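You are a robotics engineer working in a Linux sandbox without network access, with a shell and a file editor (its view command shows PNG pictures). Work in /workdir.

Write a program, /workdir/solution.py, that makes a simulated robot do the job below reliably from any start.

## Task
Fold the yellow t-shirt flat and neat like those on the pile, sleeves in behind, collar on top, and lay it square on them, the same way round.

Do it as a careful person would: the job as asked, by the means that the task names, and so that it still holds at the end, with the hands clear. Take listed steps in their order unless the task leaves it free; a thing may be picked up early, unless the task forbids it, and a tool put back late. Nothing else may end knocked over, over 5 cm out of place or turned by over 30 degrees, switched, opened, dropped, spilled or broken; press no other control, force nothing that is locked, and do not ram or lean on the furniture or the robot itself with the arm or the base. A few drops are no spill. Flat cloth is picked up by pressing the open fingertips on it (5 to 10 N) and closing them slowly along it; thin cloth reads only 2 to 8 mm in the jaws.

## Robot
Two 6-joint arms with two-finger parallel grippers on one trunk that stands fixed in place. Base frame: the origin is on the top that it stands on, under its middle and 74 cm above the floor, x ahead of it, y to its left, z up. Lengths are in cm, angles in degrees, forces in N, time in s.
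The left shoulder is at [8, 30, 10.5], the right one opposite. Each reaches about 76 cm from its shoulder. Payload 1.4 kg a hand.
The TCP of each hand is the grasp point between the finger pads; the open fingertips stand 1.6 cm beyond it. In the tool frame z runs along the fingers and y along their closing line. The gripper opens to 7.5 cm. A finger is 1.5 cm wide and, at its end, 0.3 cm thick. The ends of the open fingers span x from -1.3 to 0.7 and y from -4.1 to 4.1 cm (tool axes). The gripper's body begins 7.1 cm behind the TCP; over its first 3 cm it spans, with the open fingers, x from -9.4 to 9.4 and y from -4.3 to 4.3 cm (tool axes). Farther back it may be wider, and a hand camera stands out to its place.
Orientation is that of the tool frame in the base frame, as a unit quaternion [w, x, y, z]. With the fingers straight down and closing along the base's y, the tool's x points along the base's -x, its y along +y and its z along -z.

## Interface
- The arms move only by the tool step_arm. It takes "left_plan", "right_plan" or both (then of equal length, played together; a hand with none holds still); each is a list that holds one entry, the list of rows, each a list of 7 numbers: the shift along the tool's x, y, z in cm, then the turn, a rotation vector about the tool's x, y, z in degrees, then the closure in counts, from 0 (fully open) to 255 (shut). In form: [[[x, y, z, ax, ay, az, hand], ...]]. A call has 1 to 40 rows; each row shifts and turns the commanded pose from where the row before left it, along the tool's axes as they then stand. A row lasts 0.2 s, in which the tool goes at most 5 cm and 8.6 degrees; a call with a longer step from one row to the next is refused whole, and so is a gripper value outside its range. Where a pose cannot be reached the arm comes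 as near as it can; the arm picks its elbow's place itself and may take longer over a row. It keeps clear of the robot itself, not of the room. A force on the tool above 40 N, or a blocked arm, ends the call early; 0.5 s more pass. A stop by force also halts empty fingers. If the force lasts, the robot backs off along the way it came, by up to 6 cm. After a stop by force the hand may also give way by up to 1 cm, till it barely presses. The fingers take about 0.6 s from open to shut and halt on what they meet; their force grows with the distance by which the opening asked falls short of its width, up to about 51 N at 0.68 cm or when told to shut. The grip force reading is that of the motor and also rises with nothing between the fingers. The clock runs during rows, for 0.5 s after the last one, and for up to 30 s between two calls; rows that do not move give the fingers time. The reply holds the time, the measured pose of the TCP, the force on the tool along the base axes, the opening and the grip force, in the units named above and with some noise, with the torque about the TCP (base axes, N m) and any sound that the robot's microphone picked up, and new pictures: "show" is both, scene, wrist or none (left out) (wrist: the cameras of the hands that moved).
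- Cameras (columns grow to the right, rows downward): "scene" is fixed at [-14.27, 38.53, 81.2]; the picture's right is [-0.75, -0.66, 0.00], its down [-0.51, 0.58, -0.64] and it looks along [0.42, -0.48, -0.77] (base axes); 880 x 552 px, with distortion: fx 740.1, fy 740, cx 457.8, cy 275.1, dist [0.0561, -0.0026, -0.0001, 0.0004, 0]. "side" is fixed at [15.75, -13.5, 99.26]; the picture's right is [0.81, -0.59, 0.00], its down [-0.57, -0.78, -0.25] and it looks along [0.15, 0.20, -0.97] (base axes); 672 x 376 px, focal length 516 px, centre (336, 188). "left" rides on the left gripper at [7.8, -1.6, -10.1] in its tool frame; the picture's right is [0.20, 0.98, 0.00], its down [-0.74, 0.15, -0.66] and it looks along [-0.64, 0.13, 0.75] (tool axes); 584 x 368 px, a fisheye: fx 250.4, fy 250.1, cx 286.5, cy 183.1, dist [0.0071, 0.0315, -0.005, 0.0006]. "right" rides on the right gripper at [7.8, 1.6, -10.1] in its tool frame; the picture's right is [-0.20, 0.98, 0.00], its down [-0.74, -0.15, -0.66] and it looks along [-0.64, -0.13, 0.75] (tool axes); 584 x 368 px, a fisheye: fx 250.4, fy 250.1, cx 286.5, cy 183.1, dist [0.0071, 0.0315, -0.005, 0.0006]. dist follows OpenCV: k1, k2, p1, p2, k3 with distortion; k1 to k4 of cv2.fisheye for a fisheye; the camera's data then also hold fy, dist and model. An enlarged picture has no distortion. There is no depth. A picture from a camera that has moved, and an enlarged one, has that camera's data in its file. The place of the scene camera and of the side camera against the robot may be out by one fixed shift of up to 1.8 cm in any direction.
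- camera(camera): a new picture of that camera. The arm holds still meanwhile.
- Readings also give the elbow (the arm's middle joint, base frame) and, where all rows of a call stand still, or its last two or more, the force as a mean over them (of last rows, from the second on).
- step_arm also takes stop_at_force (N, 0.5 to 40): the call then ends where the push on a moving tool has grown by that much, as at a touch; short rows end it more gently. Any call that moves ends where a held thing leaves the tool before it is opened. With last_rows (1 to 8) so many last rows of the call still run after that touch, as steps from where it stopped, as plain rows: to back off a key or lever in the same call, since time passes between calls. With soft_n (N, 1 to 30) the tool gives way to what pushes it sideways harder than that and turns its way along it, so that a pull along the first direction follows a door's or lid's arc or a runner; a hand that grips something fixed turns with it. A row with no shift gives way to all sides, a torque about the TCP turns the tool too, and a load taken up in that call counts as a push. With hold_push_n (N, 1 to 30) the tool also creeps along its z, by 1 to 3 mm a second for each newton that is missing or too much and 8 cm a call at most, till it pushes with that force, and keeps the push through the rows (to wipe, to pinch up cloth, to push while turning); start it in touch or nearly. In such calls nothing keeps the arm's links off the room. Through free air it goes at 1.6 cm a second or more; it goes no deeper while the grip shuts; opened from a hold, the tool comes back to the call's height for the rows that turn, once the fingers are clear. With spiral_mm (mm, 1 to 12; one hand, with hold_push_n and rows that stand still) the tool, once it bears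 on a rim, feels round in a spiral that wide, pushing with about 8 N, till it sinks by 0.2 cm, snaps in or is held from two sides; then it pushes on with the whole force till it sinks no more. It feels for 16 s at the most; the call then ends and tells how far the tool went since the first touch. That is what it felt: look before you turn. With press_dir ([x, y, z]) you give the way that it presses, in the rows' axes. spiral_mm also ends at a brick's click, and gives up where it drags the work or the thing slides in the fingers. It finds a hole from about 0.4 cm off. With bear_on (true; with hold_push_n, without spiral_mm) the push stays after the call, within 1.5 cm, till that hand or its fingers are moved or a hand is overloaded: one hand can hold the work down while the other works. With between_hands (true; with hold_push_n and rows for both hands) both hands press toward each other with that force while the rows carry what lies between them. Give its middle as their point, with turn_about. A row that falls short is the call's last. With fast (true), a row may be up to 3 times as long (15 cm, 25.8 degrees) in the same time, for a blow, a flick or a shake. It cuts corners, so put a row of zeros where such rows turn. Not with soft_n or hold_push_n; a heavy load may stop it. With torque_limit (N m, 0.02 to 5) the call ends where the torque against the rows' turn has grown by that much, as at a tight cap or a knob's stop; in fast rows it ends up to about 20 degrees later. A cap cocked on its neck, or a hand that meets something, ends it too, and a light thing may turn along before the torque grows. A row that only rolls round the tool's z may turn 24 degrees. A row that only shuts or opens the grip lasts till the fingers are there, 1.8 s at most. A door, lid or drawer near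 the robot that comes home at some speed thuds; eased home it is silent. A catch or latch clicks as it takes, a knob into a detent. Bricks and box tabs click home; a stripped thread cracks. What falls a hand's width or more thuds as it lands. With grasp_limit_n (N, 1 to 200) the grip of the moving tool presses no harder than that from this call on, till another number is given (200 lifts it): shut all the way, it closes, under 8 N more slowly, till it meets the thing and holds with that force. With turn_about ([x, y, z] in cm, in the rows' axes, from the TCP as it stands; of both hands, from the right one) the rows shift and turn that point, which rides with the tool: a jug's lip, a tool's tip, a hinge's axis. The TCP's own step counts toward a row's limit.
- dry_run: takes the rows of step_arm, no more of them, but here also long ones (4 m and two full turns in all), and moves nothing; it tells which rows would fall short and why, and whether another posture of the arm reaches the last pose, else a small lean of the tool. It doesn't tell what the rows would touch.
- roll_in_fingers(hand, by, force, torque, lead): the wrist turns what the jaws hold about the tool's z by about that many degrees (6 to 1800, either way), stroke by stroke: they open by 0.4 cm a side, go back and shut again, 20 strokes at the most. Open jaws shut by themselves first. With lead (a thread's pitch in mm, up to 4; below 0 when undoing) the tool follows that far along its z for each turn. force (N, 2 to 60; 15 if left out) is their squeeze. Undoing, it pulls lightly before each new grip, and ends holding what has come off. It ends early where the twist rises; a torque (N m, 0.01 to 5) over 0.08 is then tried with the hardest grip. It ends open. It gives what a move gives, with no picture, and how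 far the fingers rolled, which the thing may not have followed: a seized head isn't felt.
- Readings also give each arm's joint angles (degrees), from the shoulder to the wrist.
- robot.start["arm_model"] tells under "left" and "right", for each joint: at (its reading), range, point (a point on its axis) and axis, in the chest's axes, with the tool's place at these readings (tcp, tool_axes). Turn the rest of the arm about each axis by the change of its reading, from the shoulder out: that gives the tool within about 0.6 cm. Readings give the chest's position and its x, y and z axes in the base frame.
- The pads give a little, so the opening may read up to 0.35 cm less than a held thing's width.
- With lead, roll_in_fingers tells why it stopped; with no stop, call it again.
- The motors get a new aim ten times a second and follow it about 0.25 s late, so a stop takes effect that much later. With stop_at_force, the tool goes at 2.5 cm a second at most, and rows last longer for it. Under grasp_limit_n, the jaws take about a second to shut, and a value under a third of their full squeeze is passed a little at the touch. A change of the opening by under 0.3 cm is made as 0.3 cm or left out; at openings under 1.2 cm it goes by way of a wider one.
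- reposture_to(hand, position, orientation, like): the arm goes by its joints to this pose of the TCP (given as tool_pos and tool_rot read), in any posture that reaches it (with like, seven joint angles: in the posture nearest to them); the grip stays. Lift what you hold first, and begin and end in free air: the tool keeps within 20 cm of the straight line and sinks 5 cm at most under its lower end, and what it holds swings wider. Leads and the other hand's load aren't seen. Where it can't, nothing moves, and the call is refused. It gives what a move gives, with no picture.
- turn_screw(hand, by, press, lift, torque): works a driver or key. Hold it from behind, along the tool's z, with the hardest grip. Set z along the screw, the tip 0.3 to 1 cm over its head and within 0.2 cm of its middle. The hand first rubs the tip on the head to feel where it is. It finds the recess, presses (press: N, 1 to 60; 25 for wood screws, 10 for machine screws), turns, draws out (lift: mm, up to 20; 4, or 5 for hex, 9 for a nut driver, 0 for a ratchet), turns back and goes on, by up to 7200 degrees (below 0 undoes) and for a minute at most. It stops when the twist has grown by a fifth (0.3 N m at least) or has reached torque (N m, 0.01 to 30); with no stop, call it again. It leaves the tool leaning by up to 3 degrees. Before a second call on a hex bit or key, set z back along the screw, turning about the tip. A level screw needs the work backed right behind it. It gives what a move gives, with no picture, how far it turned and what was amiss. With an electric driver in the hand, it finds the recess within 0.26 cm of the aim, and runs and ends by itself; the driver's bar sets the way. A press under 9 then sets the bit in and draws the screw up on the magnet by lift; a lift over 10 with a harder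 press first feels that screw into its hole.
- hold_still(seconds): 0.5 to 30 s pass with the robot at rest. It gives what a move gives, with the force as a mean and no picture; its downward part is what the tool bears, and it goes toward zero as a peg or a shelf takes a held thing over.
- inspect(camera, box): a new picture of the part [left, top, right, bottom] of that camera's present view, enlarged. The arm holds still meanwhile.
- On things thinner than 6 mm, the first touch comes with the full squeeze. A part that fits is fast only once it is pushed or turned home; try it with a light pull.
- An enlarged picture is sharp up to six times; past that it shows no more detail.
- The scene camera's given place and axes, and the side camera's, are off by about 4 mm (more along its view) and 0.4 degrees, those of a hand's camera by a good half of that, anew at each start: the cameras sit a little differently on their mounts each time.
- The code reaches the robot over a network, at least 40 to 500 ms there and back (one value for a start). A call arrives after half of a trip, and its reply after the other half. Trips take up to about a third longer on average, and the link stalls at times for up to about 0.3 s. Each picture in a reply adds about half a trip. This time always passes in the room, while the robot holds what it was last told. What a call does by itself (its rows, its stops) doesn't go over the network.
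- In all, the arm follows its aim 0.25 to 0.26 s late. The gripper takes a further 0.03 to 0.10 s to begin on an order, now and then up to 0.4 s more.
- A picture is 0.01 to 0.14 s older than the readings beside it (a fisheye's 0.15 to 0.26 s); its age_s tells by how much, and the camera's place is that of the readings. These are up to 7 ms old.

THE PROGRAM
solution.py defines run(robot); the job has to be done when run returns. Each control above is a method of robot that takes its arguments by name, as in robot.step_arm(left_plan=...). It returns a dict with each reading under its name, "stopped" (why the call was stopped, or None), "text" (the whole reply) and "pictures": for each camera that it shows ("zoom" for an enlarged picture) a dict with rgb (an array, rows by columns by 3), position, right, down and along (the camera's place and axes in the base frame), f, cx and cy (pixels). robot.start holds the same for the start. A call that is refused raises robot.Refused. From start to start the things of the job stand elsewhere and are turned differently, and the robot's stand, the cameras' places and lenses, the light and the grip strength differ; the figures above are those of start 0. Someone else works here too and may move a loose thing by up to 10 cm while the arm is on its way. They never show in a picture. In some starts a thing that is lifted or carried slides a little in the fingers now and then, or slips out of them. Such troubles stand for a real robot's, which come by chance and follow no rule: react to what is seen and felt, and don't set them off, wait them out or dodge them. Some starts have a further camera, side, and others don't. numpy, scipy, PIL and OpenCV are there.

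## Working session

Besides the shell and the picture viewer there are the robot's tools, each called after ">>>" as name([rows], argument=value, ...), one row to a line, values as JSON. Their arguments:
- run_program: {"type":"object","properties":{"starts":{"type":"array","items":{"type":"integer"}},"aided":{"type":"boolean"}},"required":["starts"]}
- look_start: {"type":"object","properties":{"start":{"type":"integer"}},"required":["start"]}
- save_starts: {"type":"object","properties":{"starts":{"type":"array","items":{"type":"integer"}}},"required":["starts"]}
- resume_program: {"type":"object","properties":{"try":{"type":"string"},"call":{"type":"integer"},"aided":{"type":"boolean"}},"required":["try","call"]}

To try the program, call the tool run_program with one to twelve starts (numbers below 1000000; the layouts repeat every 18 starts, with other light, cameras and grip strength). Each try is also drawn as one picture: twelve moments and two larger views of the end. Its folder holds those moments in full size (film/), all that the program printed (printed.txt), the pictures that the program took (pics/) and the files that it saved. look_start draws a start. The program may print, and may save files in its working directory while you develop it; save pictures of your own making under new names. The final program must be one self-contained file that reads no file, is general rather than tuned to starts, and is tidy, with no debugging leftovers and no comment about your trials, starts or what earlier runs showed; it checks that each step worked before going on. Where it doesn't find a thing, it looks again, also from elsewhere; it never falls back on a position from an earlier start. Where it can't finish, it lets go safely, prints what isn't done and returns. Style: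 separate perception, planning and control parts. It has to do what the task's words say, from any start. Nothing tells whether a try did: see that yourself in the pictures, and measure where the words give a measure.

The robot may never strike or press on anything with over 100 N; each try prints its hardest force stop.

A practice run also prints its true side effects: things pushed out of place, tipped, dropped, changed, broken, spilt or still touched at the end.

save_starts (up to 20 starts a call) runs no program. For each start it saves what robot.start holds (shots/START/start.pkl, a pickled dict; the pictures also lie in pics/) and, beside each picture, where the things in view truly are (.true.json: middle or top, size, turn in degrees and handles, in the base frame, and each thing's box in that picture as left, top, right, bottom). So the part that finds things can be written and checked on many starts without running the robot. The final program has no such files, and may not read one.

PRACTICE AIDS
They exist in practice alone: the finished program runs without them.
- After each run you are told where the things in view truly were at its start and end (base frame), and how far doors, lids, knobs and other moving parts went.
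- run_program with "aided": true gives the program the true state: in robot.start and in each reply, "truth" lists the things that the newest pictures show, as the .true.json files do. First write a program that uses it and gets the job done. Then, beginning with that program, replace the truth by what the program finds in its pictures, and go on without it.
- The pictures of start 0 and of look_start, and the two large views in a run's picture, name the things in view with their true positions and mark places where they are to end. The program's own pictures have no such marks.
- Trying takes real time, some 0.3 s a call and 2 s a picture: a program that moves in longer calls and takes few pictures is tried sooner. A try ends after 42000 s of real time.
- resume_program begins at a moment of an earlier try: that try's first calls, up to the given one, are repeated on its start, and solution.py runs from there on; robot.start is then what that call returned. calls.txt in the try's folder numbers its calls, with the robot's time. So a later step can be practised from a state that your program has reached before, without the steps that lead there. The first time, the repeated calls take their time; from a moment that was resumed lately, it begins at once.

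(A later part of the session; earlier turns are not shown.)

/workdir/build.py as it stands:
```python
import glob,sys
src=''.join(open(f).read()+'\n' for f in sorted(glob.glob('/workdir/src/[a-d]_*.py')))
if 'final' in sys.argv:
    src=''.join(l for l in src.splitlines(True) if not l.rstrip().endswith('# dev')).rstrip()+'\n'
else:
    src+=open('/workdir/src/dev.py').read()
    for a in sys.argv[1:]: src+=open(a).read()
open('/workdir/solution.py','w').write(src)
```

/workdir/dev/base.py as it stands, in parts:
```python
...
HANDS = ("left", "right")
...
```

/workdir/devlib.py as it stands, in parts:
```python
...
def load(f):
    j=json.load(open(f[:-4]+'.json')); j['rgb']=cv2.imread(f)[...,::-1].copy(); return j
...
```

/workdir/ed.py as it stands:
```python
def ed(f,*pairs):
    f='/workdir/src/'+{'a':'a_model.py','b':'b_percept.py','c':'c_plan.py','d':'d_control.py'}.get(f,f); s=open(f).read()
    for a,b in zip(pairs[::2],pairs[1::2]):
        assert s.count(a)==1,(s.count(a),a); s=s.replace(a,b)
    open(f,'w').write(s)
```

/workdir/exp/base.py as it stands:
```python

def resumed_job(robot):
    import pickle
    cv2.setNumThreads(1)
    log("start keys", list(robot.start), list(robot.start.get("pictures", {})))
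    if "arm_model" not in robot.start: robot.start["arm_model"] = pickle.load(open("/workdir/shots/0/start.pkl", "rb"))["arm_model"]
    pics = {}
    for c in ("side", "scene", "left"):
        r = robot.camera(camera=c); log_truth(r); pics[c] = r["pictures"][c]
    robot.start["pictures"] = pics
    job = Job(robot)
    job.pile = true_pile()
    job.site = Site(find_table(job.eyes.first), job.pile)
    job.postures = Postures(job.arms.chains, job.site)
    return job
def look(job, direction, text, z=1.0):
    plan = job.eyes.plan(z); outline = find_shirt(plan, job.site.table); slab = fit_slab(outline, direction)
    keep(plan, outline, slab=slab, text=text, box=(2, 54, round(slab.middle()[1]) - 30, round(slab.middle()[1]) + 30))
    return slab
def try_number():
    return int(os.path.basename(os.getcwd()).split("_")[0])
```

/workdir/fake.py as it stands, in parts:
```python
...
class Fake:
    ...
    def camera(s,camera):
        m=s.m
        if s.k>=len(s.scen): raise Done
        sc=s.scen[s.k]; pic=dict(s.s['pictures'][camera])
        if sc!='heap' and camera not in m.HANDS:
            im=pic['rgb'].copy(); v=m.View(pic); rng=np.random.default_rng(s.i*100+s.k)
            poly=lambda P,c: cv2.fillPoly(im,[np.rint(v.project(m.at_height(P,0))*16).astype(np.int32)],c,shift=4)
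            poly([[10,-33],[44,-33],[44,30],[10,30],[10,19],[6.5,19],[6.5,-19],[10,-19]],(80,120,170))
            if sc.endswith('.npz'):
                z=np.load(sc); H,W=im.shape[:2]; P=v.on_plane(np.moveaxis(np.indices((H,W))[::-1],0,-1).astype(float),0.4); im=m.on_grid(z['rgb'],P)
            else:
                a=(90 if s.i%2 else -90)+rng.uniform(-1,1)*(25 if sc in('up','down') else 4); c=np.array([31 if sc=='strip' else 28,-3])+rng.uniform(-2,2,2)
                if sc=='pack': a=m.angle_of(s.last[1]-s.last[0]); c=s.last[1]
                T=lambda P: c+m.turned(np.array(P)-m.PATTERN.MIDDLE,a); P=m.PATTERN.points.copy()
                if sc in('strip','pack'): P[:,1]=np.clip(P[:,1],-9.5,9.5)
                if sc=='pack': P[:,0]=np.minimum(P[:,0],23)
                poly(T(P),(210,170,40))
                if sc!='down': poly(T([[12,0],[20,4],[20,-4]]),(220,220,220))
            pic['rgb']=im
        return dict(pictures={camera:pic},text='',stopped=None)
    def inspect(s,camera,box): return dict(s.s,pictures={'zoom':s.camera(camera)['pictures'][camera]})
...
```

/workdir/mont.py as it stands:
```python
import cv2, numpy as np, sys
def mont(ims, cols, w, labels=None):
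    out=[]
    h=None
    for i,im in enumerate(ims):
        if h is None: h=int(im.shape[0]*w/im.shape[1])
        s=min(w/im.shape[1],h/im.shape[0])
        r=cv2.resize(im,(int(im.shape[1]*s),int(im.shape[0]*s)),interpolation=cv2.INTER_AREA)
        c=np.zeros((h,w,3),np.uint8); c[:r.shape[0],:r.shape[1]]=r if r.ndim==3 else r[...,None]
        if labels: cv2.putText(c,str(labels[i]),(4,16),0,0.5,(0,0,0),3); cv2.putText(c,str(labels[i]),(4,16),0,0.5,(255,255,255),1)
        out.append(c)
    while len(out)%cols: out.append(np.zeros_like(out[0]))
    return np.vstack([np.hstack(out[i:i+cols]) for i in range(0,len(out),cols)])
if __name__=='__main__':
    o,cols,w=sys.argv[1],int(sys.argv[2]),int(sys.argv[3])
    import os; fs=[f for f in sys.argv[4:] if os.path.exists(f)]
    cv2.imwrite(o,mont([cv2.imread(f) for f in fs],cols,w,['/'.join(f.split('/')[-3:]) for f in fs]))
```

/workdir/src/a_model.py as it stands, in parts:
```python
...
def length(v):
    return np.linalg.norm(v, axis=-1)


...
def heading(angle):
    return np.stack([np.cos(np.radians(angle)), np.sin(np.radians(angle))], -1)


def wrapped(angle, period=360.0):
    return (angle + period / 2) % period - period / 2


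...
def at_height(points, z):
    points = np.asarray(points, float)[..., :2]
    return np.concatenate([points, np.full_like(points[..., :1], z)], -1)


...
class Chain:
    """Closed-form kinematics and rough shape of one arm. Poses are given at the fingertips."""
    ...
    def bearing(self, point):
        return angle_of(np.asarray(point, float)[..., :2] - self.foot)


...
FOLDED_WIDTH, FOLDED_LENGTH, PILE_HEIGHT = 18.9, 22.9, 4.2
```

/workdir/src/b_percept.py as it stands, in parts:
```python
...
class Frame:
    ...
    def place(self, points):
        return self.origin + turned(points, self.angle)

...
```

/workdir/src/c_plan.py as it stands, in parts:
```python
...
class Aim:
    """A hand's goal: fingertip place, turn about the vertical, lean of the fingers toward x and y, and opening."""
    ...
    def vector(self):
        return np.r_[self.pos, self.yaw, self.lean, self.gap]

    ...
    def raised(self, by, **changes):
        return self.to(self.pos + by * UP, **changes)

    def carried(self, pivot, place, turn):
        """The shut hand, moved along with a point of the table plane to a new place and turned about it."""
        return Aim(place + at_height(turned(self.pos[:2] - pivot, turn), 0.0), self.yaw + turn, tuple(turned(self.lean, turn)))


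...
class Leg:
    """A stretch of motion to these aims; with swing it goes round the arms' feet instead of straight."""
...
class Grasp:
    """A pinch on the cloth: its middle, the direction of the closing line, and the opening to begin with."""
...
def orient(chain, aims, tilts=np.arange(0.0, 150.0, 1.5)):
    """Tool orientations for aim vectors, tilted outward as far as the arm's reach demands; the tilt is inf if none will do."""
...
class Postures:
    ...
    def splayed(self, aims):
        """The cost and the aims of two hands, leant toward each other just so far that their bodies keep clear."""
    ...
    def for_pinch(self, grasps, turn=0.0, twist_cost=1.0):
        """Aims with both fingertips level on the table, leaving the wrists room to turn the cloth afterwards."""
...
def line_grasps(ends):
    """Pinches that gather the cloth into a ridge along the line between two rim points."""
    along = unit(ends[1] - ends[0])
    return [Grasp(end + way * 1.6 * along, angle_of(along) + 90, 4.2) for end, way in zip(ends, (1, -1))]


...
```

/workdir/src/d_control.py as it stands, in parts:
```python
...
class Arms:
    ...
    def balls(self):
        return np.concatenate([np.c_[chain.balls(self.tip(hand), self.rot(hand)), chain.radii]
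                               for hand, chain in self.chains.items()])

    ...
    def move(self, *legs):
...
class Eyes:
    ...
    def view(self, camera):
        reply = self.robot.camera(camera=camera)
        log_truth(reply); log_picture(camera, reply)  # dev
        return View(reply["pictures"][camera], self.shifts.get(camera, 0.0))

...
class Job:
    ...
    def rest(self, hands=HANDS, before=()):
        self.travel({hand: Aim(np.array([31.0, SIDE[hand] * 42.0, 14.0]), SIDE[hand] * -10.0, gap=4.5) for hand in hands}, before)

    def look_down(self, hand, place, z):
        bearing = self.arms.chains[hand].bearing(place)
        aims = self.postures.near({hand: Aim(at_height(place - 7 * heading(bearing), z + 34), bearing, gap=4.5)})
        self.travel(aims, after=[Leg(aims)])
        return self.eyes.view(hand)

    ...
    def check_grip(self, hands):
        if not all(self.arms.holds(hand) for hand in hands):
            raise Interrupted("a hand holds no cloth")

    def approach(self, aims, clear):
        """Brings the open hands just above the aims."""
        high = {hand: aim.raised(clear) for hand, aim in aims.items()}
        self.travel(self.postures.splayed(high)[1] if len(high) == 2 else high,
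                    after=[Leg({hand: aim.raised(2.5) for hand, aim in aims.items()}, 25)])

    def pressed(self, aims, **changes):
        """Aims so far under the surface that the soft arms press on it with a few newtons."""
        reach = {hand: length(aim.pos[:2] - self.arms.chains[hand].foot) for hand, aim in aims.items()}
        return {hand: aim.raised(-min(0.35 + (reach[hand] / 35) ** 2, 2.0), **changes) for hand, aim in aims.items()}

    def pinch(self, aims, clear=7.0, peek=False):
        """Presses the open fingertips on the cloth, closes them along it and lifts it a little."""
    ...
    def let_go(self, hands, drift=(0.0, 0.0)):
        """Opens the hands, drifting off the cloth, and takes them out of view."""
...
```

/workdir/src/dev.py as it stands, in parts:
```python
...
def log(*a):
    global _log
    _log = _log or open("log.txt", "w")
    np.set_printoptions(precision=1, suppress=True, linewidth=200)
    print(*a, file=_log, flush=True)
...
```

View /workdir/tmp/a.jpg

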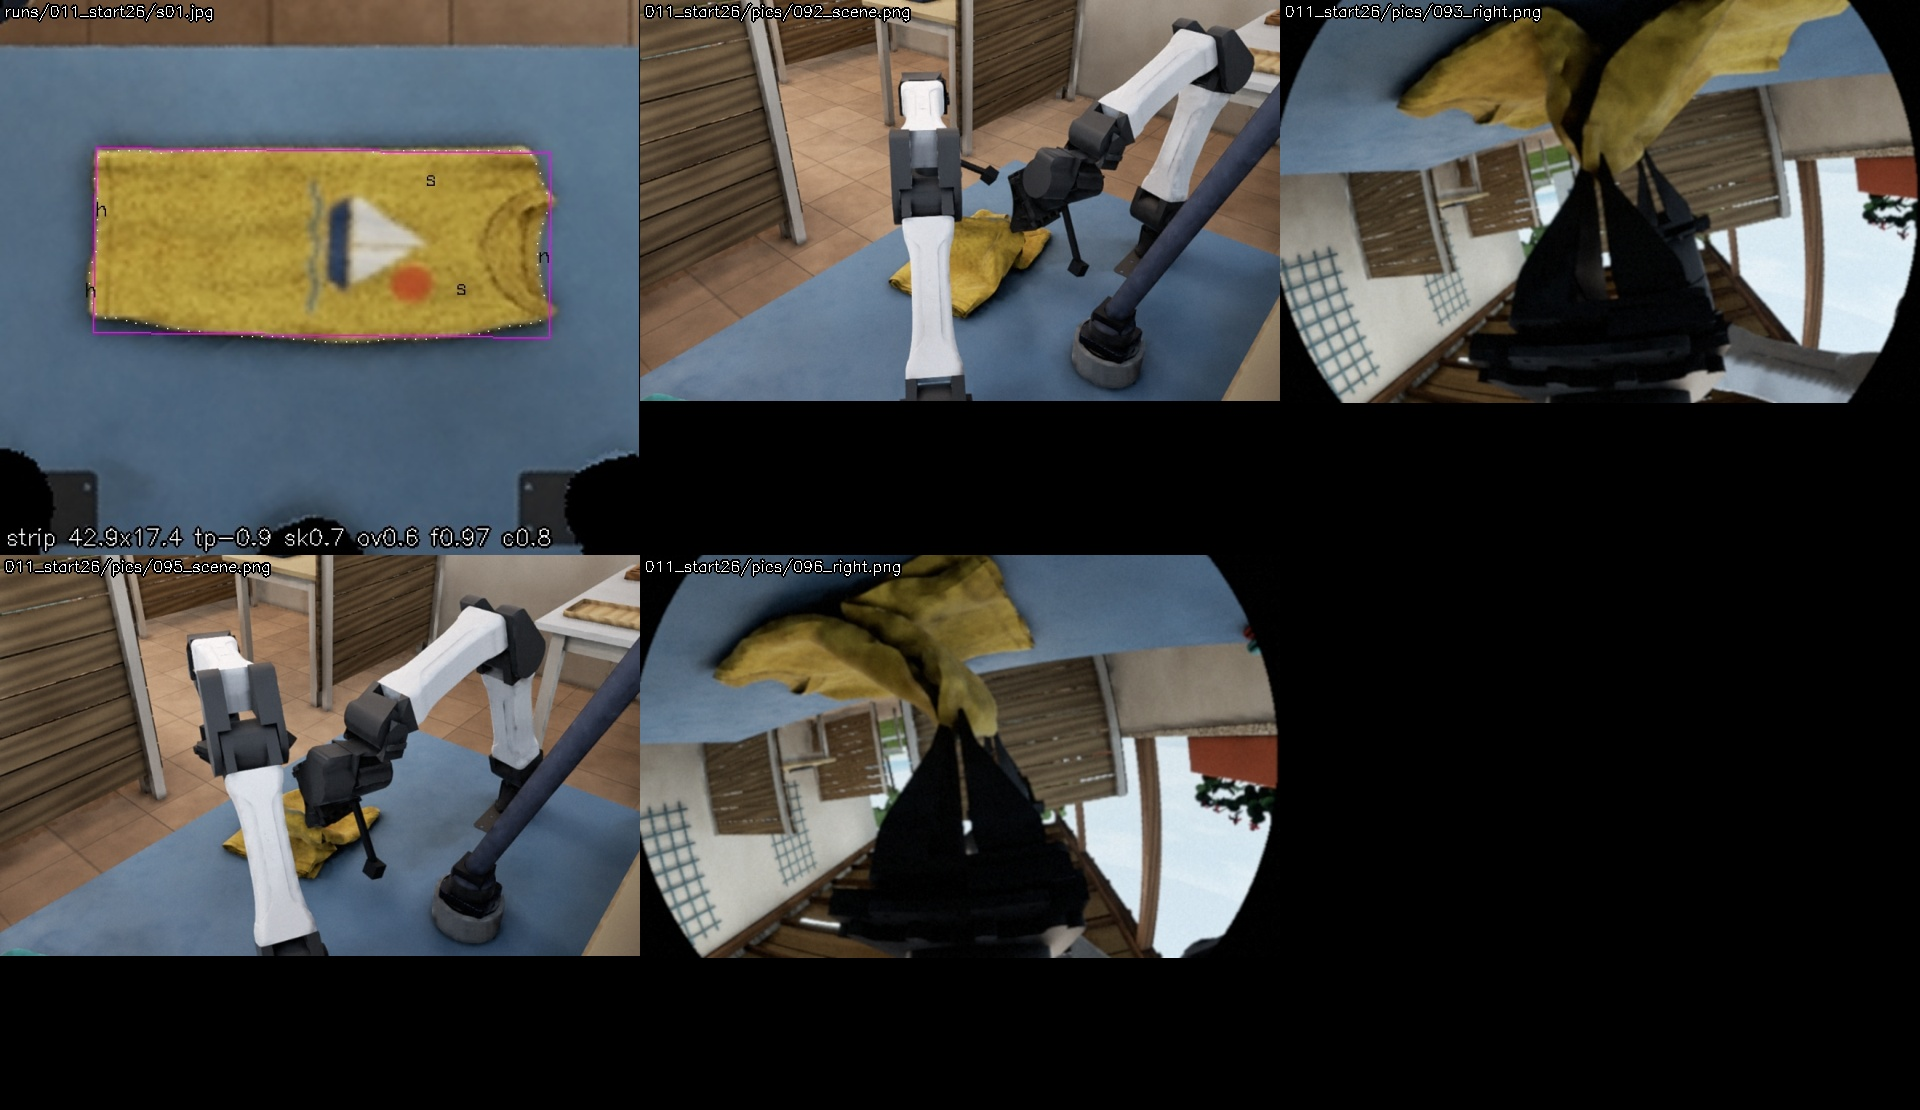

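```bash
cd /workdir && cat > exp/a.py <<'E'
def halve(job, strip, course, inset=0.3, cams=("scene", "left")):
    c = strip.length / 2 + 0.9
    middle = strip.place([c, 0])
    grasps = line_grasps(strip.place([[c, strip.width / 2 - inset], [c, inset - strip.width / 2]]))
    best = None
    for hands in (HANDS, HANDS[::-1]):
        cost, aims = job.postures.for_pinch(dict(zip(hands, grasps)), twist_cost=2.0)
        parts = [[job.postures.splayed({h: a.carried(middle, at_height(strip.place([c + x, 0]), z), 0) for h, a in aims.items()}) for x, z in part] for part in course]
        cost += sum(k for part in parts for k, _ in part)
        log(hands, cost, [[(round(k), *(np.round(a.lean[0]) for a in p.values())) for k, p in part] for part in parts])
        if best is None or cost < best[0]: best = cost, aims, parts
    job.pinch(best[1])
    for part in best[2]:
        job.arms.move(*(Leg(p, 14) for _, p in part))
        for cam in cams: job.eyes.view(cam)
    job.let_go(HANDS, 1.0 * heading(strip.angle))
    return look(job, strip.angle, "packet", 1.6)
def press_turn(job, packet, place, angle, z=0.9):
    turn = wrapped(angle - packet.angle)
    hand = "left" if packet.middle()[1] > 0 else "right"; ch = job.arms.chains[hand]
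    yaw = ch.bearing(packet.middle()) - turn / 2
    a = {hand: Aim(at_height(packet.middle(), z), yaw, gap=7.5)}
    b = {hand: Aim(at_height(place, z), yaw + turn, gap=7.5)}
    job.approach({hand: a[hand].raised(1.5)}, 7)
    job.arms.move(Leg(job.pressed(a), seconds=0.6), Leg(job.pressed(a)))
    job.eyes.view(hand)
    job.arms.move(Leg(job.pressed(b), 10, seconds=abs(turn) / 40), Leg(job.pressed(b), seconds=0.4))
    job.eyes.view(hand)
    job.rest([hand], [Leg({hand: b[hand].raised(6)}, 20)])
    return look(job, angle, "turned", 1.6)
def drag(job, packet, hand="left", slant=8, depth=3.0, gap=5.0, high=8.0):
    side, pile = 1, job.pile
    def aim(slab, inside, z, gap, slant=slant, width=packet.width):
        yaw = wrapped(slab.angle, 180)
        return {hand: Aim(at_height(slab.place([slab.length / 2, side * (width / 2 - inside)]), z), yaw, tuple(-slant * heading(slab.angle + side * 90)), gap)}
    grip = depth - gap / 2
    job.approach(aim(packet, grip, 2.0, gap), 7)
    job.eyes.view(hand)
    z = gap / 2 * np.sin(np.radians(slant))
    a = job.pressed(aim(packet, grip, z, gap)); s = job.pressed(aim(packet, grip, z, 0))
    job.arms.move(Leg(a, seconds=0.6), Leg(a), Leg(s), Leg(s), Leg(aim(packet, grip, 2.5, 0), seconds=0.4))
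    job.eyes.view(hand)
    job.check_grip([hand])
    job.arms.move(Leg(aim(pile, 24, high, 0, 30), 12))
    job.eyes.view(hand); job.eyes.view("scene")
    job.arms.move(Leg(aim(pile, 12, high, 0, 30), 10))
    job.eyes.view(hand); job.eyes.view("side")
    job.arms.move(Leg(aim(pile, depth, PILE_HEIGHT + 1.2, 0, 40), 8))
    job.eyes.view(hand)
    job.let_go([hand], 1.5 * heading(pile.angle + side * 90))
    job.look_down(hand, pile.middle(), PILE_HEIGHT)
def run(robot):
    job = resumed_job(robot)
    strip = look(job, 90.0, "strip")
    packet = halve(job, strip, [[(-3, 7), (-7, 12), (-11, 16)], [(-6, 16), (0, 16)], [(5, 15.5), (9, 13)], [(13, 10), (17, 6), (20, 1.5)]])
    packet = press_turn(job, packet, packet.middle() + [2, 0], job.pile.angle)
    drag(job, packet)
E
python build.py exp/base.py exp/a.py; python - <<'E'
from ed import ed
ed('../fake.py',"return dict(pictures={camera:pic},text='',stopped=None)","return dict(pictures={camera:pic},text='',stopped=None,truth=s.start['truth'])")
E
python fake.py 21 strip,pack,pack,pack 2>&1| tail; grep -E "^\(" tmp/fake_start21/log.txt | sed 's/np.float64//g'
```

```text
Traceback (most recent call last):
  File "/workdir/fake.py", line 63, in <module>
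    try: m.run(Fake(int(sys.argv[1]),m,sys.argv[2].split(',')))
         ~~~~~^^^^^^^^^^^^^^^^^^^^^^^^^^^^^^^^^^^^^^^^^^^^^^^^^
  File "/workdir/solution.py", line 1421, in run
    packet = halve(job, strip, [[(-3, 7), (-7, 12), (-11, 16)], [(-6, 16), (0, 16)], [(5, 15.5), (9, 13)], [(13, 10), (17, 6), (20, 1.5)]])
  File "/workdir/solution.py", line 1376, in halve
    log(hands, cost, [[(round(k), *(np.round(a.lean[0]) for a in p.values())) for k, p in part] for part in parts])
                        ~~~~~^^^
OverflowError: cannot convert float infinity to integer
('left', 'right') 146.8233798232348 [[(1, (43.0), (0.0)), (5, (55.0), (0.0)), (41, (67.0), (-42.0))], [(12, (61.0), (6.0)), (6, (49.0), (6.0))], [(8, (55.0), (6.0)), (8, (49.0), (0.0))], [(10, (55.0), (0.0)), (11, (55.0), (0.0)), (13, (49.0), (-6.0))]]
```

```bash
cd /workdir && cat devlib.py && cat > tmp/t.py <<'E'
exec(open('devlib.py').read())
import pickle
st=pickle.load(open('shots/0/start.pkl','rb'))
ch={h:Chain(h,st['arm_model'][h],np.array(st['chest position'])) for h in HANDS}
def gap(l,r):
    B={}
    for h,v in zip(HANDS,(l,r)):
        v=np.array([v],float); R=orient(ch[h],v)[0]; B[h]=ch[h].balls(v[:,:3],R)[0]
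    rad=ch['left'].radii; D=length(B['left'][:,None]-B['right'])-rad-rad[:,None]
    o=np.argsort(D.ravel())[:3]; print([(int(i//len(rad)),int(i%len(rad)),round(float(D.ravel()[i]),1)) for i in o])
gap([37.9,7.6,9,0,-7.5,0,0],[24.9,7.7,9,0,49.5,0,0])
gap([37.9,10.1,8.75,0,-7.5,0,0],[24.9,10.2,8.75,0,46.5,0,0])
gap([37.9,7.6,9,0,-7.5,0,0],[24.9,10.2,8.75,0,46.5,0,0])
gap([38,17.6,8,0,-7.5,0,0],[25,17.7,8,0,37.5,0,0])
gap([37.8,-.4,3,0,-7.5,0,0],[24.8,-.3,3,0,37.5,0,0])
gap([37.7,-9.4,9,0,-7.5,0,0],[24.7,-9.3,9,0,55.5,0,0])
gap([37.7,-9.4,9,0,-7.5,0,0],[24.7,-9.3,9,0,37.5,0,0])
for v in ([37.9,7.6,9,0,-7.5,0,0],[37.7,-9.4,9,0,-7.5,0,0],[38,17.6,8,0,-7.5,0,0],[38,-11,16,0,-7.5,0,0],[38,0,16,0,-7.5,0,0]): print(orient(ch['left'],np.array([v],float))[1])
print(ch['left'].range, ch['left'].links, ch['left'].wrist_in_tool)
E
python tmp/t.py; grep -h "would meet" runs/01*/log.txt | cut -c1-200 | head
```

```text
import json,cv2,pickle,glob,sys,os,time,numpy as np
for _f in sorted(glob.glob('/workdir/src/[a-d]_*.py')): exec(compile(open(_f).read(),_f,'exec'))
if os.path.exists('/workdir/src/dev.py'): exec(open('/workdir/src/dev.py').read())
from mont import mont
np.set_printoptions(precision=1,suppress=True,linewidth=200)
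def load(f):
    j=json.load(open(f[:-4]+'.json')); j['rgb']=cv2.imread(f)[...,::-1].copy(); return j
def shot(s): return pickle.load(open(f'/workdir/shots/{s}/start.pkl','rb'))
[(15, 10, 2.9), (16, 10, 2.9), (8, 4, 4.6)]
[(16, 10, 1.1), (15, 10, 1.5), (17, 10, 3.2)]
[(16, 10, 0.3), (15, 10, 0.7), (17, 10, 2.8)]
[(16, 10, -4.0), (15, 10, -1.6), (17, 10, -0.5)]
[(8, 4, 3.0), (15, 10, 3.6), (8, 5, 3.8)]
[(8, 5, 3.3), (8, 4, 4.4), (8, 3, 4.5)]
[(8, 5, -0.0), (8, 4, 1.6), (8, 3, 2.3)]
[6.]
[21.]
[0.]
[33.]
[21.]
[[-148.  173.]
 [ -88.  118.]
 [   2.  175.]
 [ -88.   88.]
 [   2.  178.]
 [-118.  118.]] [26.4 25.2  7.4] [ -4.1  -0.  -18.2]
t=133.5 rows 4 sim 1.1 real 7  right hand out of reach, approached as far as the arm can: row 1 (row 1: the arm would meet the other arm; short by 1.1 cm and 1.0 degrees)
```

```bash
cd /workdir && python - <<'E'
s=open('exp/a.py').read()
s=s.replace("(round(k), ","(np.round(k), ")
open('exp/lib.py','w').write(s[:s.index('def run')]+'''def halve1(job, strip, course, gap=6.0, cams=("scene", "left")):
    c = strip.length / 2 + 0.9
    middle = strip.place([c, 0])
    cost, aims = job.postures.for_pinch({"left": Grasp(middle, strip.angle, gap)}, twist_cost=4.0)
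    job.pinch(aims)
    for part in course:
        job.arms.move(*(Leg({h: a.carried(middle, at_height(strip.place([c + x, 0]), z), 0) for h, a in aims.items()}, 14) for x, z in part))
        for cam in cams: job.eyes.view(cam)
    job.let_go(["left"], 1.0 * heading(strip.angle))
    return look(job, strip.angle, "packet", 1.6)
''')
open('exp/a.py','w').write(s[s.index('def run'):].replace('halve(','halve1('))
E
python build.py exp/base.py exp/lib.py exp/a.py; python fake.py 21 strip,pack,pack,pack 2>&1| tail
```

```text
(no output)
```

>>> resume_program(try="010_start26", call=65, aided=true)

```text
start 26: the program ran to its end; ended at 165 s after 45 calls; force stops 0; side effects: none; picture: runs/012_start26/film.png
truly, at the start (base frame, cm): yellow t-shirt middle [21.7, 1.7, 3.6], its own corners (two of the hem, then the upper outer ends) [[22.6, 2.3, 2.4], [22.3, 3.1, 0.1], [18.5, -1.9, 0.1], [22.9, 11.9, 0.1]], the middle of its top edge [15.6, 5.2, 0.5], 18% lying open; folded teal t-shirt middle [29.6, 50.5, 3.1], turned 111.0 degrees; folded red t-shirt middle [29.4, 51.2, 1.0], turned 108.0 degrees
truly, at the end (base frame, cm): yellow t-shirt middle [33.9, 41.3, 3.9], its own corners (two of the hem, then the upper outer ends) [[31.4, 24.7, 1.2], [41.1, 34.5, 0.2], [29.8, 39.4, 2.1], [27.2, 46.1, 5.6]], the middle of its top edge [24.0, 45.9, 4.8], 28% lying open; folded teal t-shirt middle [29.2, 51.8, 3.1], turned 108.0 degrees; folded red t-shirt middle [29.3, 51.3, 1.0], turned 108.0 degrees
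```

```bash
cd /workdir; cat > show.sh <<'E'
# show.sh RUN [cols w] : compact log and montage of a resumed try
d=$(ls -d runs/$1_*); grep -vE "start keys|picture|^== " $d/log.txt | awk '/truth \[/{if(p)next;p=1} !/truth/{p=0} {print}' | sed -E 's/ +/ /g' | cut -c1-150
python mont.py tmp/a.jpg ${2:-4} ${3:-480} $(ls $d/pics/*.png | tail -n +6) $(ls $d/s??.jpg | tail -n +2)
E
bash show.sh 012
```

```text
 truth pile [29.6, 50.5, 3.1] 111.0
 truth [[34.4, 19.7, 0.2], [26.7, 20.8, 0.2], [37.2, -11.4, 0.1], [27.0, -14.2, 0.8]] neck [30.0, -22.0, 0.2] open 0.51 top 2.4
 slab [ 31. -22.7] 89.3 strip 42.9x17.4 tp-1.1 sk0.6 ov0.6 f0.97 c0.6
t=120.7 rows 6 sim 3.3 real 2 
 left aim [31.3 -0.3 2.5 -0.7 0. -0. 6. ] err [-0.9 0. 0.9] w 5.98 F [-1.0, 0.5, 0.0]
t=127.6 rows 7 sim 6.9 real 116 
 left aim [31.3 -0.3 3. -0.7 0. -0. 0. ] err [-0.2 -0.4 -0.3] w 0.37 F [-0.9, 0.6, -1.3]
 truth [[34.4, 19.1, 0.2], [26.5, 19.8, 0.2], [37.5, -10.0, 0.1], [27.1, -12.5, 0.9]] neck [29.9, -20.3, 0.2] open 0.46 top 3.9
t=129.8 rows 8 sim 2.2 real 42 
 left aim [ 31.2 -11.3 16. -0.7 0. 0. 0. ] err [0.1 0.5 0.4] w 0.37 F [-2.5, 4.6, -3.3]
 truth [[40.7, 1.7, 0.2], [30.3, 6.2, 0.2], [37.4, -9.9, 0.1], [27.4, -12.8, 2.1]] neck [29.7, -20.3, 0.2] open 0.28 top 17.0
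t=131.8 rows 5 sim 2.0 real 30 
 left aim [31.3 -0.3 16. -0.7 0. 0. 0. ] err [-0.2 -0.5 -0.6] w 0.37 F [3.7, -3.7, 1.9]
 truth [[41.6, 1.9, 0.2], [32.7, 9.4, 0.2], [37.2, -5.6, 0.1], [28.2, -8.5, 1.8]] neck [30.1, -14.0, 0.2] open 0.25 top 16.4
t=133.5 rows 4 sim 1.7 real 27 
 left aim [31.4 8.7 13. -0.7 0. 0. 0. ] err [-0.4 -0.5 -0.3] w 0.37 F [3.5, -3.0, 0.6]
 truth [[41.5, 2.9, 0.2], [34.6, 13.1, 0.2], [36.4, -1.5, 0.1], [28.3, -3.3, 1.4]] neck [28.7, -7.7, 0.2] open 0.24 top 13.9
t=136.0 rows 7 sim 2.5 real 40 
 left aim [31.6 19.7 1.5 -0.7 0. 0. 0. ] err [-0.7 -0.3 0.3] w 0.37 F [2.1, -2.0, 0.6]
 truth [[40.8, 3.1, 0.9], [34.2, 15.5, 0.2], [36.2, 3.1, 0.2], [28.3, 3.4, 1.5]] neck [28.1, 0.3, 0.4] open 0.25 top 5.0
t=138.3 rows 6 sim 2.3 real 31 
 left aim [ 31. 42. 14. -10. 0. 0. 4.5] err [-0.3 -0.1 -0.7] w 4.47 F [-0.1, 1.4, -2.2]
 truth [[40.6, 2.8, 0.6], [34.2, 15.5, 0.2], [36.0, 2.9, 0.1], [28.2, 3.2, 1.4]] neck [27.9, 0.1, 0.2] open 0.26 top 5.3
 slab [33.6 -1.2] 101.0 packet 19.0x19.3 tp-15.1 sk4.5 ov3.6 f0.83 c-0.6
t=140.5 rows 5 sim 2.2 real 1 
 left aim [31.8 8.1 4.9 -0.3 0. 0. 7.5] err [-1. 0.3 0.7] w 7.48 F [-0.1, -0.6, 0.6]
t=141.8 rows 4 sim 1.3 real 29 
 left aim [31.8 8.1 -0.4 -0.3 0. 0. 7.5] err [-0.6 -0.1 1.6] w 7.48 F [-0.9, -0.9, 6.2]
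 truth [[40.6, 2.9, 0.8], [34.2, 15.5, 0.1], [36.1, 2.9, 0.1], [28.4, 3.1, 1.4]] neck [28.0, -0.2, 0.3] open 0.25 top 4.6
t=145.2 rows 13 sim 3.4 real 96 
 left aim [ 33.8 8.1 -0.5 -80.4 0. 0. 7.5] err [-0.6 1. 1.5] w 7.46 F [-1.4, 1.9, 6.6]
 truth [[32.4, -0.5, 0.2], [40.4, 10.5, 0.1], [29.3, 4.2, 0.1], [26.5, 11.6, 1.5]] neck [23.5, 10.7, 0.7] open 0.25 top 4.5
t=147.2 rows 6 sim 2.0 real 31 
 left aim [ 31. 42. 14. -10. 0. 0. 4.5] err [-0.2 0.4 0.1] w 4.51 F [2.1, 1.4, 1.3]
 truth [[32.4, -0.5, 0.1], [40.4, 10.5, 0.2], [29.2, 4.1, 0.1], [26.4, 11.5, 1.4]] neck [23.5, 10.7, 0.4] open 0.25 top 4.7
 slab [24.7 4.9] 31.9 turned 19.0x19.5 tp-14.5 sk5.5 ov2.3 f0.83 c-4.0
t=149.9 rows 5 sim 2.7 real 2 
 left aim [27.8 17.7 4.5 31.9 4.2 -6.8 5. ] err [-0.1 -0.1 0.7] w 5.1 F [0.8, -0.5, 0.6]
t=153.2 rows 8 sim 3.3 real 49 
 left aim [27.8 17.7 2.5 31.9 4.2 -6.8 0. ] err [-0.3 -0.4 -0.4] w 0.29 F [0.5, 0.9, -1.7]
 truth [[32.3, -0.5, 0.2], [40.4, 10.6, 0.2], [29.0, 4.3, 0.1], [26.4, 12.0, 1.3]] neck [23.6, 11.8, 0.2] open 0.26 top 4.6
t=155.9 rows 9 sim 2.7 real 45 
 left aim [ 34.7 37.2 8. 21. 10.8 -28. 0. ] err [-0.5 0.3 0. ] w 0.29 F [-2.1, -1.6, -1.4]
 truth [[27.1, 18.9, 0.2], [40.2, 23.2, 0.2], [27.6, 27.4, 0.1], [31.1, 34.0, 2.8]] neck [28.0, 35.7, 3.3] open 0.24 top 9.4
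t=158.0 rows 6 sim 2.1 real 39 
 left aim [ 30.4 48.4 8. 21. 10.8 -28. 0. ] err [-0.2 -0.4 0.4] w 0.29 F [-1.8, -3.8, -1.7]
 truth [[29.7, 24.9, 0.2], [41.1, 33.1, 0.2], [28.4, 34.9, 0.1], [29.5, 40.1, 4.9]] neck [25.9, 40.1, 4.7] open 0.25 top 9.8
t=160.2 rows 6 sim 2.2 real 40 
 left aim [ 27.2 56.8 5.4 21. 14.3 -37.3 0. ] err [-0.7 -0.6 0.4] w 0.29 F [-0.6, -5.3, -1.6]
 truth pile [29.2, 51.8, 3.1] 108.0
 truth [[31.4, 24.7, 1.2], [41.1, 34.6, 0.2], [29.8, 39.3, 3.2], [27.0, 46.6, 5.6]] neck [23.9, 46.2, 4.7] open 0.26 top 8.9
t=163.1 rows 10 sim 2.9 real 33 
 left aim [ 31. 42. 14. -10. 0. 0. 4.5] err [ 0.3 -0.3 0. ] w 4.51 F [2.9, 1.1, 2.2]
 truth [[31.4, 24.7, 1.2], [41.1, 34.5, 0.2], [29.8, 39.4, 2.1], [27.2, 46.1, 5.6]] neck [24.0, 45.9, 4.8] open 0.28 top 8.4
t=165.1 rows 6 sim 2.0 real 1 
 left aim [24.3 45.9 38.2 41. 0. 0. 4.5] err [-0.4 -0.6 0.2] w 4.51 F [-0.6, -0.4, -0.4]
```

View /workdir/tmp/a.jpg

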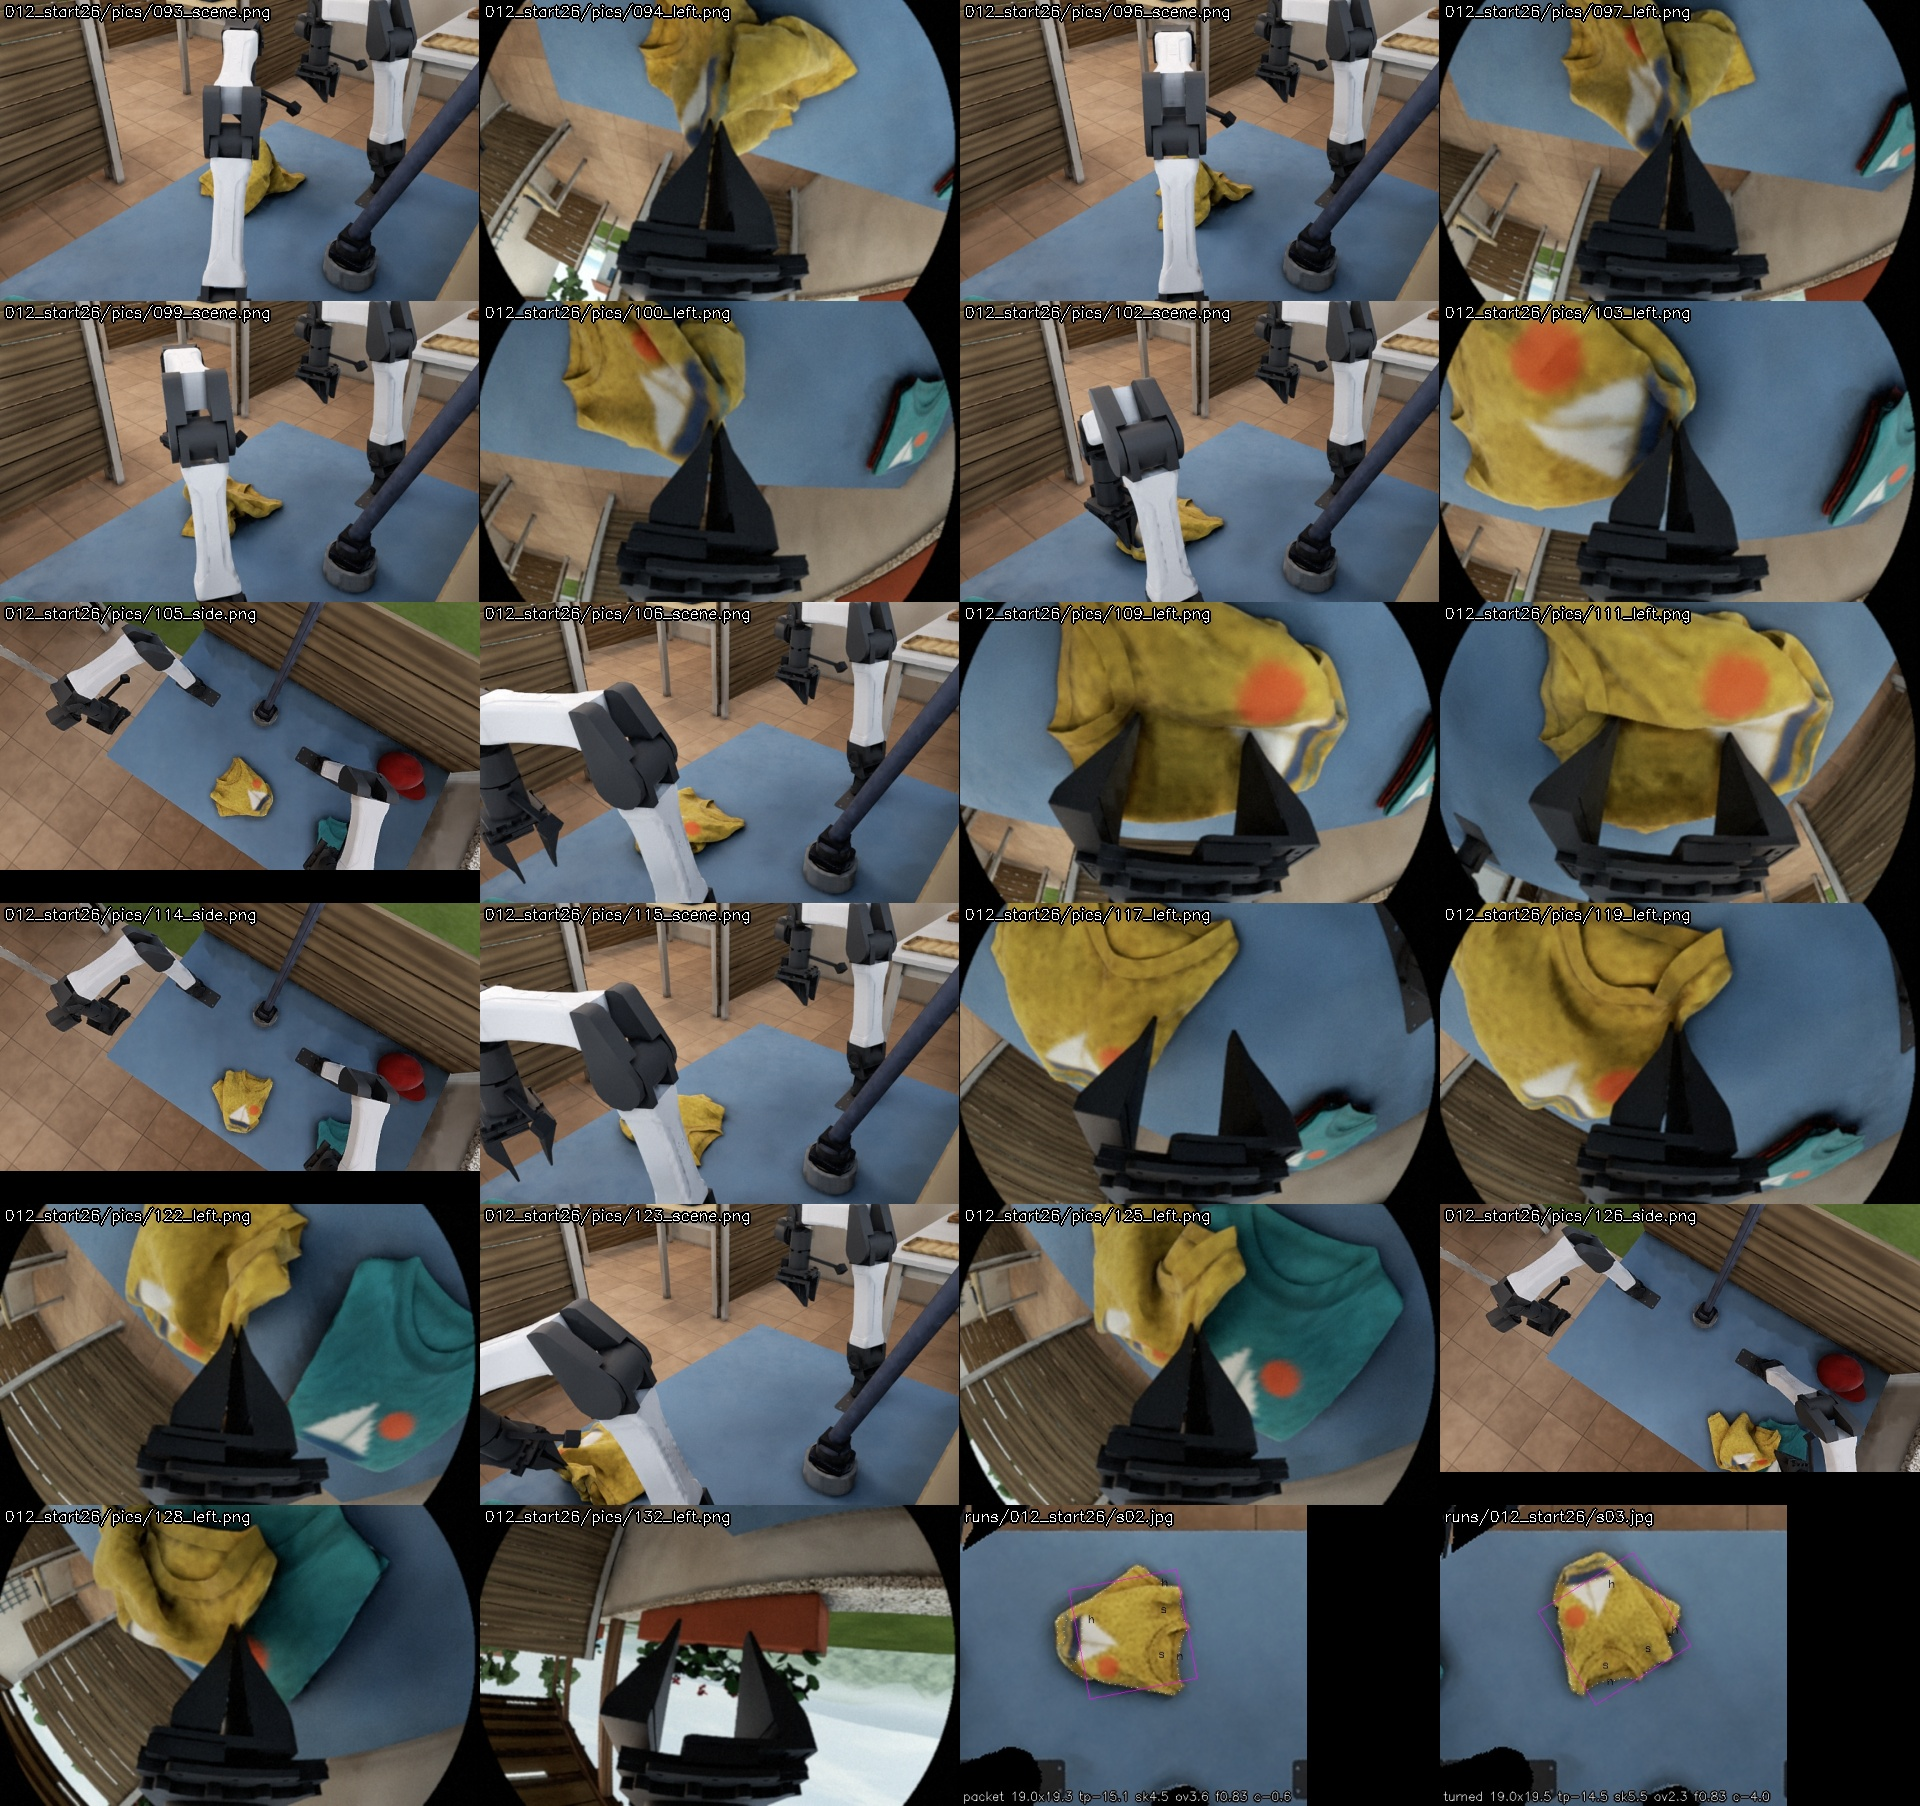

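```bash
cd /workdir && cat >> exp/lib.py <<'E'
def halve2(job, strip, course, inset, gap, cams=("scene",)):
    c = strip.length / 2 + 0.9
    middle = strip.place([c, 0])
    grasps = [Grasp(strip.place([c, s * (strip.width / 2 - inset)]), strip.angle, gap) for s in (1, -1)]
    best = None
    for hands in (HANDS, HANDS[::-1]):
        cost, aims = job.postures.for_pinch(dict(zip(hands, grasps)), twist_cost=3.0)
        if not aims: continue
        parts = [[job.postures.splayed({h: a.carried(middle, at_height(strip.place([c + x, y]), z), t) for h, a in aims.items()}) for x, y, z, t in part] for part in course]
        cost += sum(k for part in parts for k, _ in part)
        log(hands, cost, [a.vector() for a in aims.values()], [np.array([(k, *(length(np.array(a.lean)) for a in p.values())) for k, p in part]).round().tolist() for part in parts])
        if best is None or cost < best[0]: best = cost, aims, parts
    job.pinch(best[1])
    for part in best[2]:
        job.arms.move(*(Leg(p, 16) for _, p in part))
        for cam in cams: job.eyes.view(cam)
    a = strip.angle + course[-1][-1][3]
    job.let_go(HANDS, 1.0 * heading(a))
    return look(job, a, "packet", 1.6)
E
cat > exp/a.py <<'E'
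def run(robot):
    job = resumed_job(robot)
    strip = look(job, 90.0, "strip")
    top = np.array([-6.0, -5.0]); d = heading(45)
    at = lambda s, z: (*(top + s * d), z, 45)
    if try_number() % 2:
        course = [[(-2, -1, 8, 10), (-4, -3, 13, 30), at(0, 17)], [at(6, 17), at(11, 15)], [at(16, 11), at(20, 6), at(23, 1.5)]]
    else:
        course = [[(-2, -1, 8, 10), (-4, -3, 13, 30), at(0, 17), at(0, 22)], [at(3, 19), at(9, 14)], [at(14, 10), at(19, 6), at(23, 1.5)]]
    packet = halve2(job, strip, course, 3.4, 6.0, ("scene", "right"))
E
sed -i 's/    return int(os.path.basename(os.getcwd()).split("_")\[0\])/    n = os.path.basename(os.getcwd()).split("_")[0]\n    return int(n) if n.isdigit() else int(os.environ.get("TRY", 0))/' exp/base.py
python build.py exp/base.py exp/lib.py exp/a.py; for t in 13 14; do TRY=$t python fake.py 21 /workdir/runs/012_start26/s01.npz,pack,pack,pack 2>&1| tail; grep -E "^\(" tmp/fake_start21/log.txt | sed -E 's/ +/ /g'; done
```

```text
t 3.8 ARMS row 4 -4.2
t 7.8 left REACH [18.  4.  6.] -43.0
t 7.8 left STAND [18.  4.  6.] -1.6
t 7.8 ARMS row 11 -2.4
t 11.0 left REACH [15.  8.  4.] -56.0
t 11.0 left STAND [15.  8.  4.] -1.8
t 11.0 ARMS row 3 -2.5
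('left', 'right') inf [array([25.6, -0.4, 0. , -0.7, 45. , -0.6, 6. ]), array([36.1, -0.6, 0. , -0.7, -7.5, 0.1, 6. ])] [[[4.0, 57.0, 2.0], [inf, 45.0, 8.0], [inf, 45.0, 8.0]], [[inf, 45.0, 8.0], [inf, 45.0, 8.0]], [[inf, 45.0, 8.0], [inf, 45.0, 8.0], [inf, 45.0, 8.0]]]
('right', 'left') inf [array([36.1, -0.6, 0. , -0.7, -7.5, 0.1, 6. ]), array([25.6, -0.4, 0. , -0.7, 45. , -0.6, 6. ])] [[[4.0, 7.0, 51.0], [5.0, 8.0, 51.0], [7.0, 14.0, 45.0]], [[4.0, 8.0, 45.0], [2.0, 8.0, 45.0]], [[0.0, 8.0, 45.0], [9.0, 20.0, 33.0], [inf, 8.0, 45.0]]]
t 3.8 ARMS row 4 -4.2
t 8.4 left REACH [18.  4.  5.] -43.0
t 8.4 left STAND [18.  4.  5.] -1.6
t 8.4 ARMS row 11 -2.7
t 11.6 left REACH [15.  8.  4.] -56.0
t 11.6 left STAND [15.  8.  4.] -1.8
t 11.6 ARMS row 3 -2.5
('left', 'right') inf [array([25.6, -0.4, 0. , -0.7, 45. , -0.6, 6. ]), array([36.1, -0.6, 0. , -0.7, -7.5, 0.1, 6. ])] [[[4.0, 57.0, 2.0], [inf, 45.0, 8.0], [inf, 45.0, 8.0], [inf, 45.0, 8.0]], [[inf, 45.0, 8.0], [inf, 45.0, 8.0]], [[inf, 45.0, 8.0], [inf, 45.0, 8.0], [inf, 45.0, 8.0]]]
('right', 'left') inf [array([36.1, -0.6, 0. , -0.7, -7.5, 0.1, 6. ]), array([25.6, -0.4, 0. , -0.7, 45. , -0.6, 6. ])] [[[4.0, 7.0, 51.0], [5.0, 8.0, 51.0], [7.0, 14.0, 45.0], [8.0, 14.0, 45.0]], [[7.0, 14.0, 45.0], [2.0, 8.0, 45.0]], [[0.0, 8.0, 45.0], [5.0, 14.0, 39.0], [inf, 8.0, 45.0]]]
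```

```bash
cd /workdir && sed -i 's/heading(45)/heading(30)/; s/z, 45)/z, 30)/; s/13, 30)/13, 22)/g' exp/a.py && python build.py exp/base.py exp/lib.py exp/a.py; for t in 13 14; do TRY=$t python fake.py 21 /workdir/runs/012_start26/s01.npz,pack,pack,pack 2>&1| tail; grep -E "^\('r" tmp/fake_start21/log.txt | sed -E 's/ +/ /g'; done
```

```text
t 3.8 ARMS row 4 -3.7
t 5.6 ARMS row 0 -3.5
t 7.0 left STAND [20. 11.  1.] -0.5
t 7.0 ARMS row 0 -2.9
t 9.2 left REACH [19. 13.  9.] -56.0
t 9.2 left STAND [19. 12.  2.] -0.8
t 9.2 ARMS row 12 -3.3
('right', 'left') inf [array([36.1, -0.6, 0. , -0.7, -7.5, 0.1, 6. ]), array([25.6, -0.4, 0. , -0.7, 45. , -0.6, 6. ])] [[[4.0, 7.0, 51.0], [7.0, 8.0, 57.0], [9.0, 8.0, 57.0]], [[7.0, 14.0, 45.0], [4.0, 8.0, 51.0]], [[0.0, 8.0, 45.0], [8.0, 20.0, 33.0], [inf, 8.0, 45.0]]]
t 3.8 ARMS row 7 -3.8
t 6.0 ARMS row 1 -3.7
t 7.6 left STAND [20. 11.  1.] -0.5
t 7.6 ARMS row 0 -2.2
t 9.8 left REACH [19. 13.  9.] -56.0
t 9.8 left STAND [19. 12.  2.] -0.8
t 9.8 ARMS row 12 -3.3
('right', 'left') inf [array([36.1, -0.6, 0. , -0.7, -7.5, 0.1, 6. ]), array([25.6, -0.4, 0. , -0.7, 45. , -0.6, 6. ])] [[[4.0, 7.0, 51.0], [7.0, 8.0, 57.0], [9.0, 8.0, 57.0], [11.0, 8.0, 57.0]], [[9.0, 8.0, 57.0], [4.0, 8.0, 51.0]], [[0.0, 8.0, 45.0], [6.0, 20.0, 33.0], [inf, 8.0, 45.0]]]
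```

```bash
cd /workdir && sed -i 's/heading(30)/heading(45)/; s/z, 30)/z, 45)/; s/13, 22)/13, 30)/g; s/\[-6.0, -5.0\]/[-8.0, -8.5]/; s/(-4, -3, 13/(-5, -4.5, 13/g' exp/a.py && python build.py exp/base.py exp/lib.py exp/a.py; for t in 13 14; do TRY=$t python fake.py 21 /workdir/runs/012_start26/s01.npz,pack,pack,pack 2>&1| tail; grep -E "^\('r" tmp/fake_start21/log.txt | sed -E 's/ +/ /g'; done
```

```text
('right', 'left') 83.61227712697854 [array([36.1, -0.6, 0. , -0.7, -7.5, 0.1, 6. ]), array([25.6, -0.4, 0. , -0.7, 45. , -0.6, 6. ])] [[[4.0, 7.0, 51.0], [6.0, 8.0, 51.0], [8.0, 14.0, 45.0]], [[6.0, 14.0, 45.0], [3.0, 8.0, 45.0]], [[0.0, 8.0, 45.0], [0.0, 8.0, 45.0], [16.0, 20.0, 33.0]]]
('right', 'left') 95.61227712697855 [array([36.1, -0.6, 0. , -0.7, -7.5, 0.1, 6. ]), array([25.6, -0.4, 0. , -0.7, 45. , -0.6, 6. ])] [[[4.0, 7.0, 51.0], [6.0, 8.0, 51.0], [8.0, 14.0, 45.0], [10.0, 8.0, 51.0]], [[8.0, 14.0, 45.0], [3.0, 8.0, 45.0]], [[0.0, 8.0, 45.0], [0.0, 8.0, 45.0], [16.0, 20.0, 33.0]]]
```

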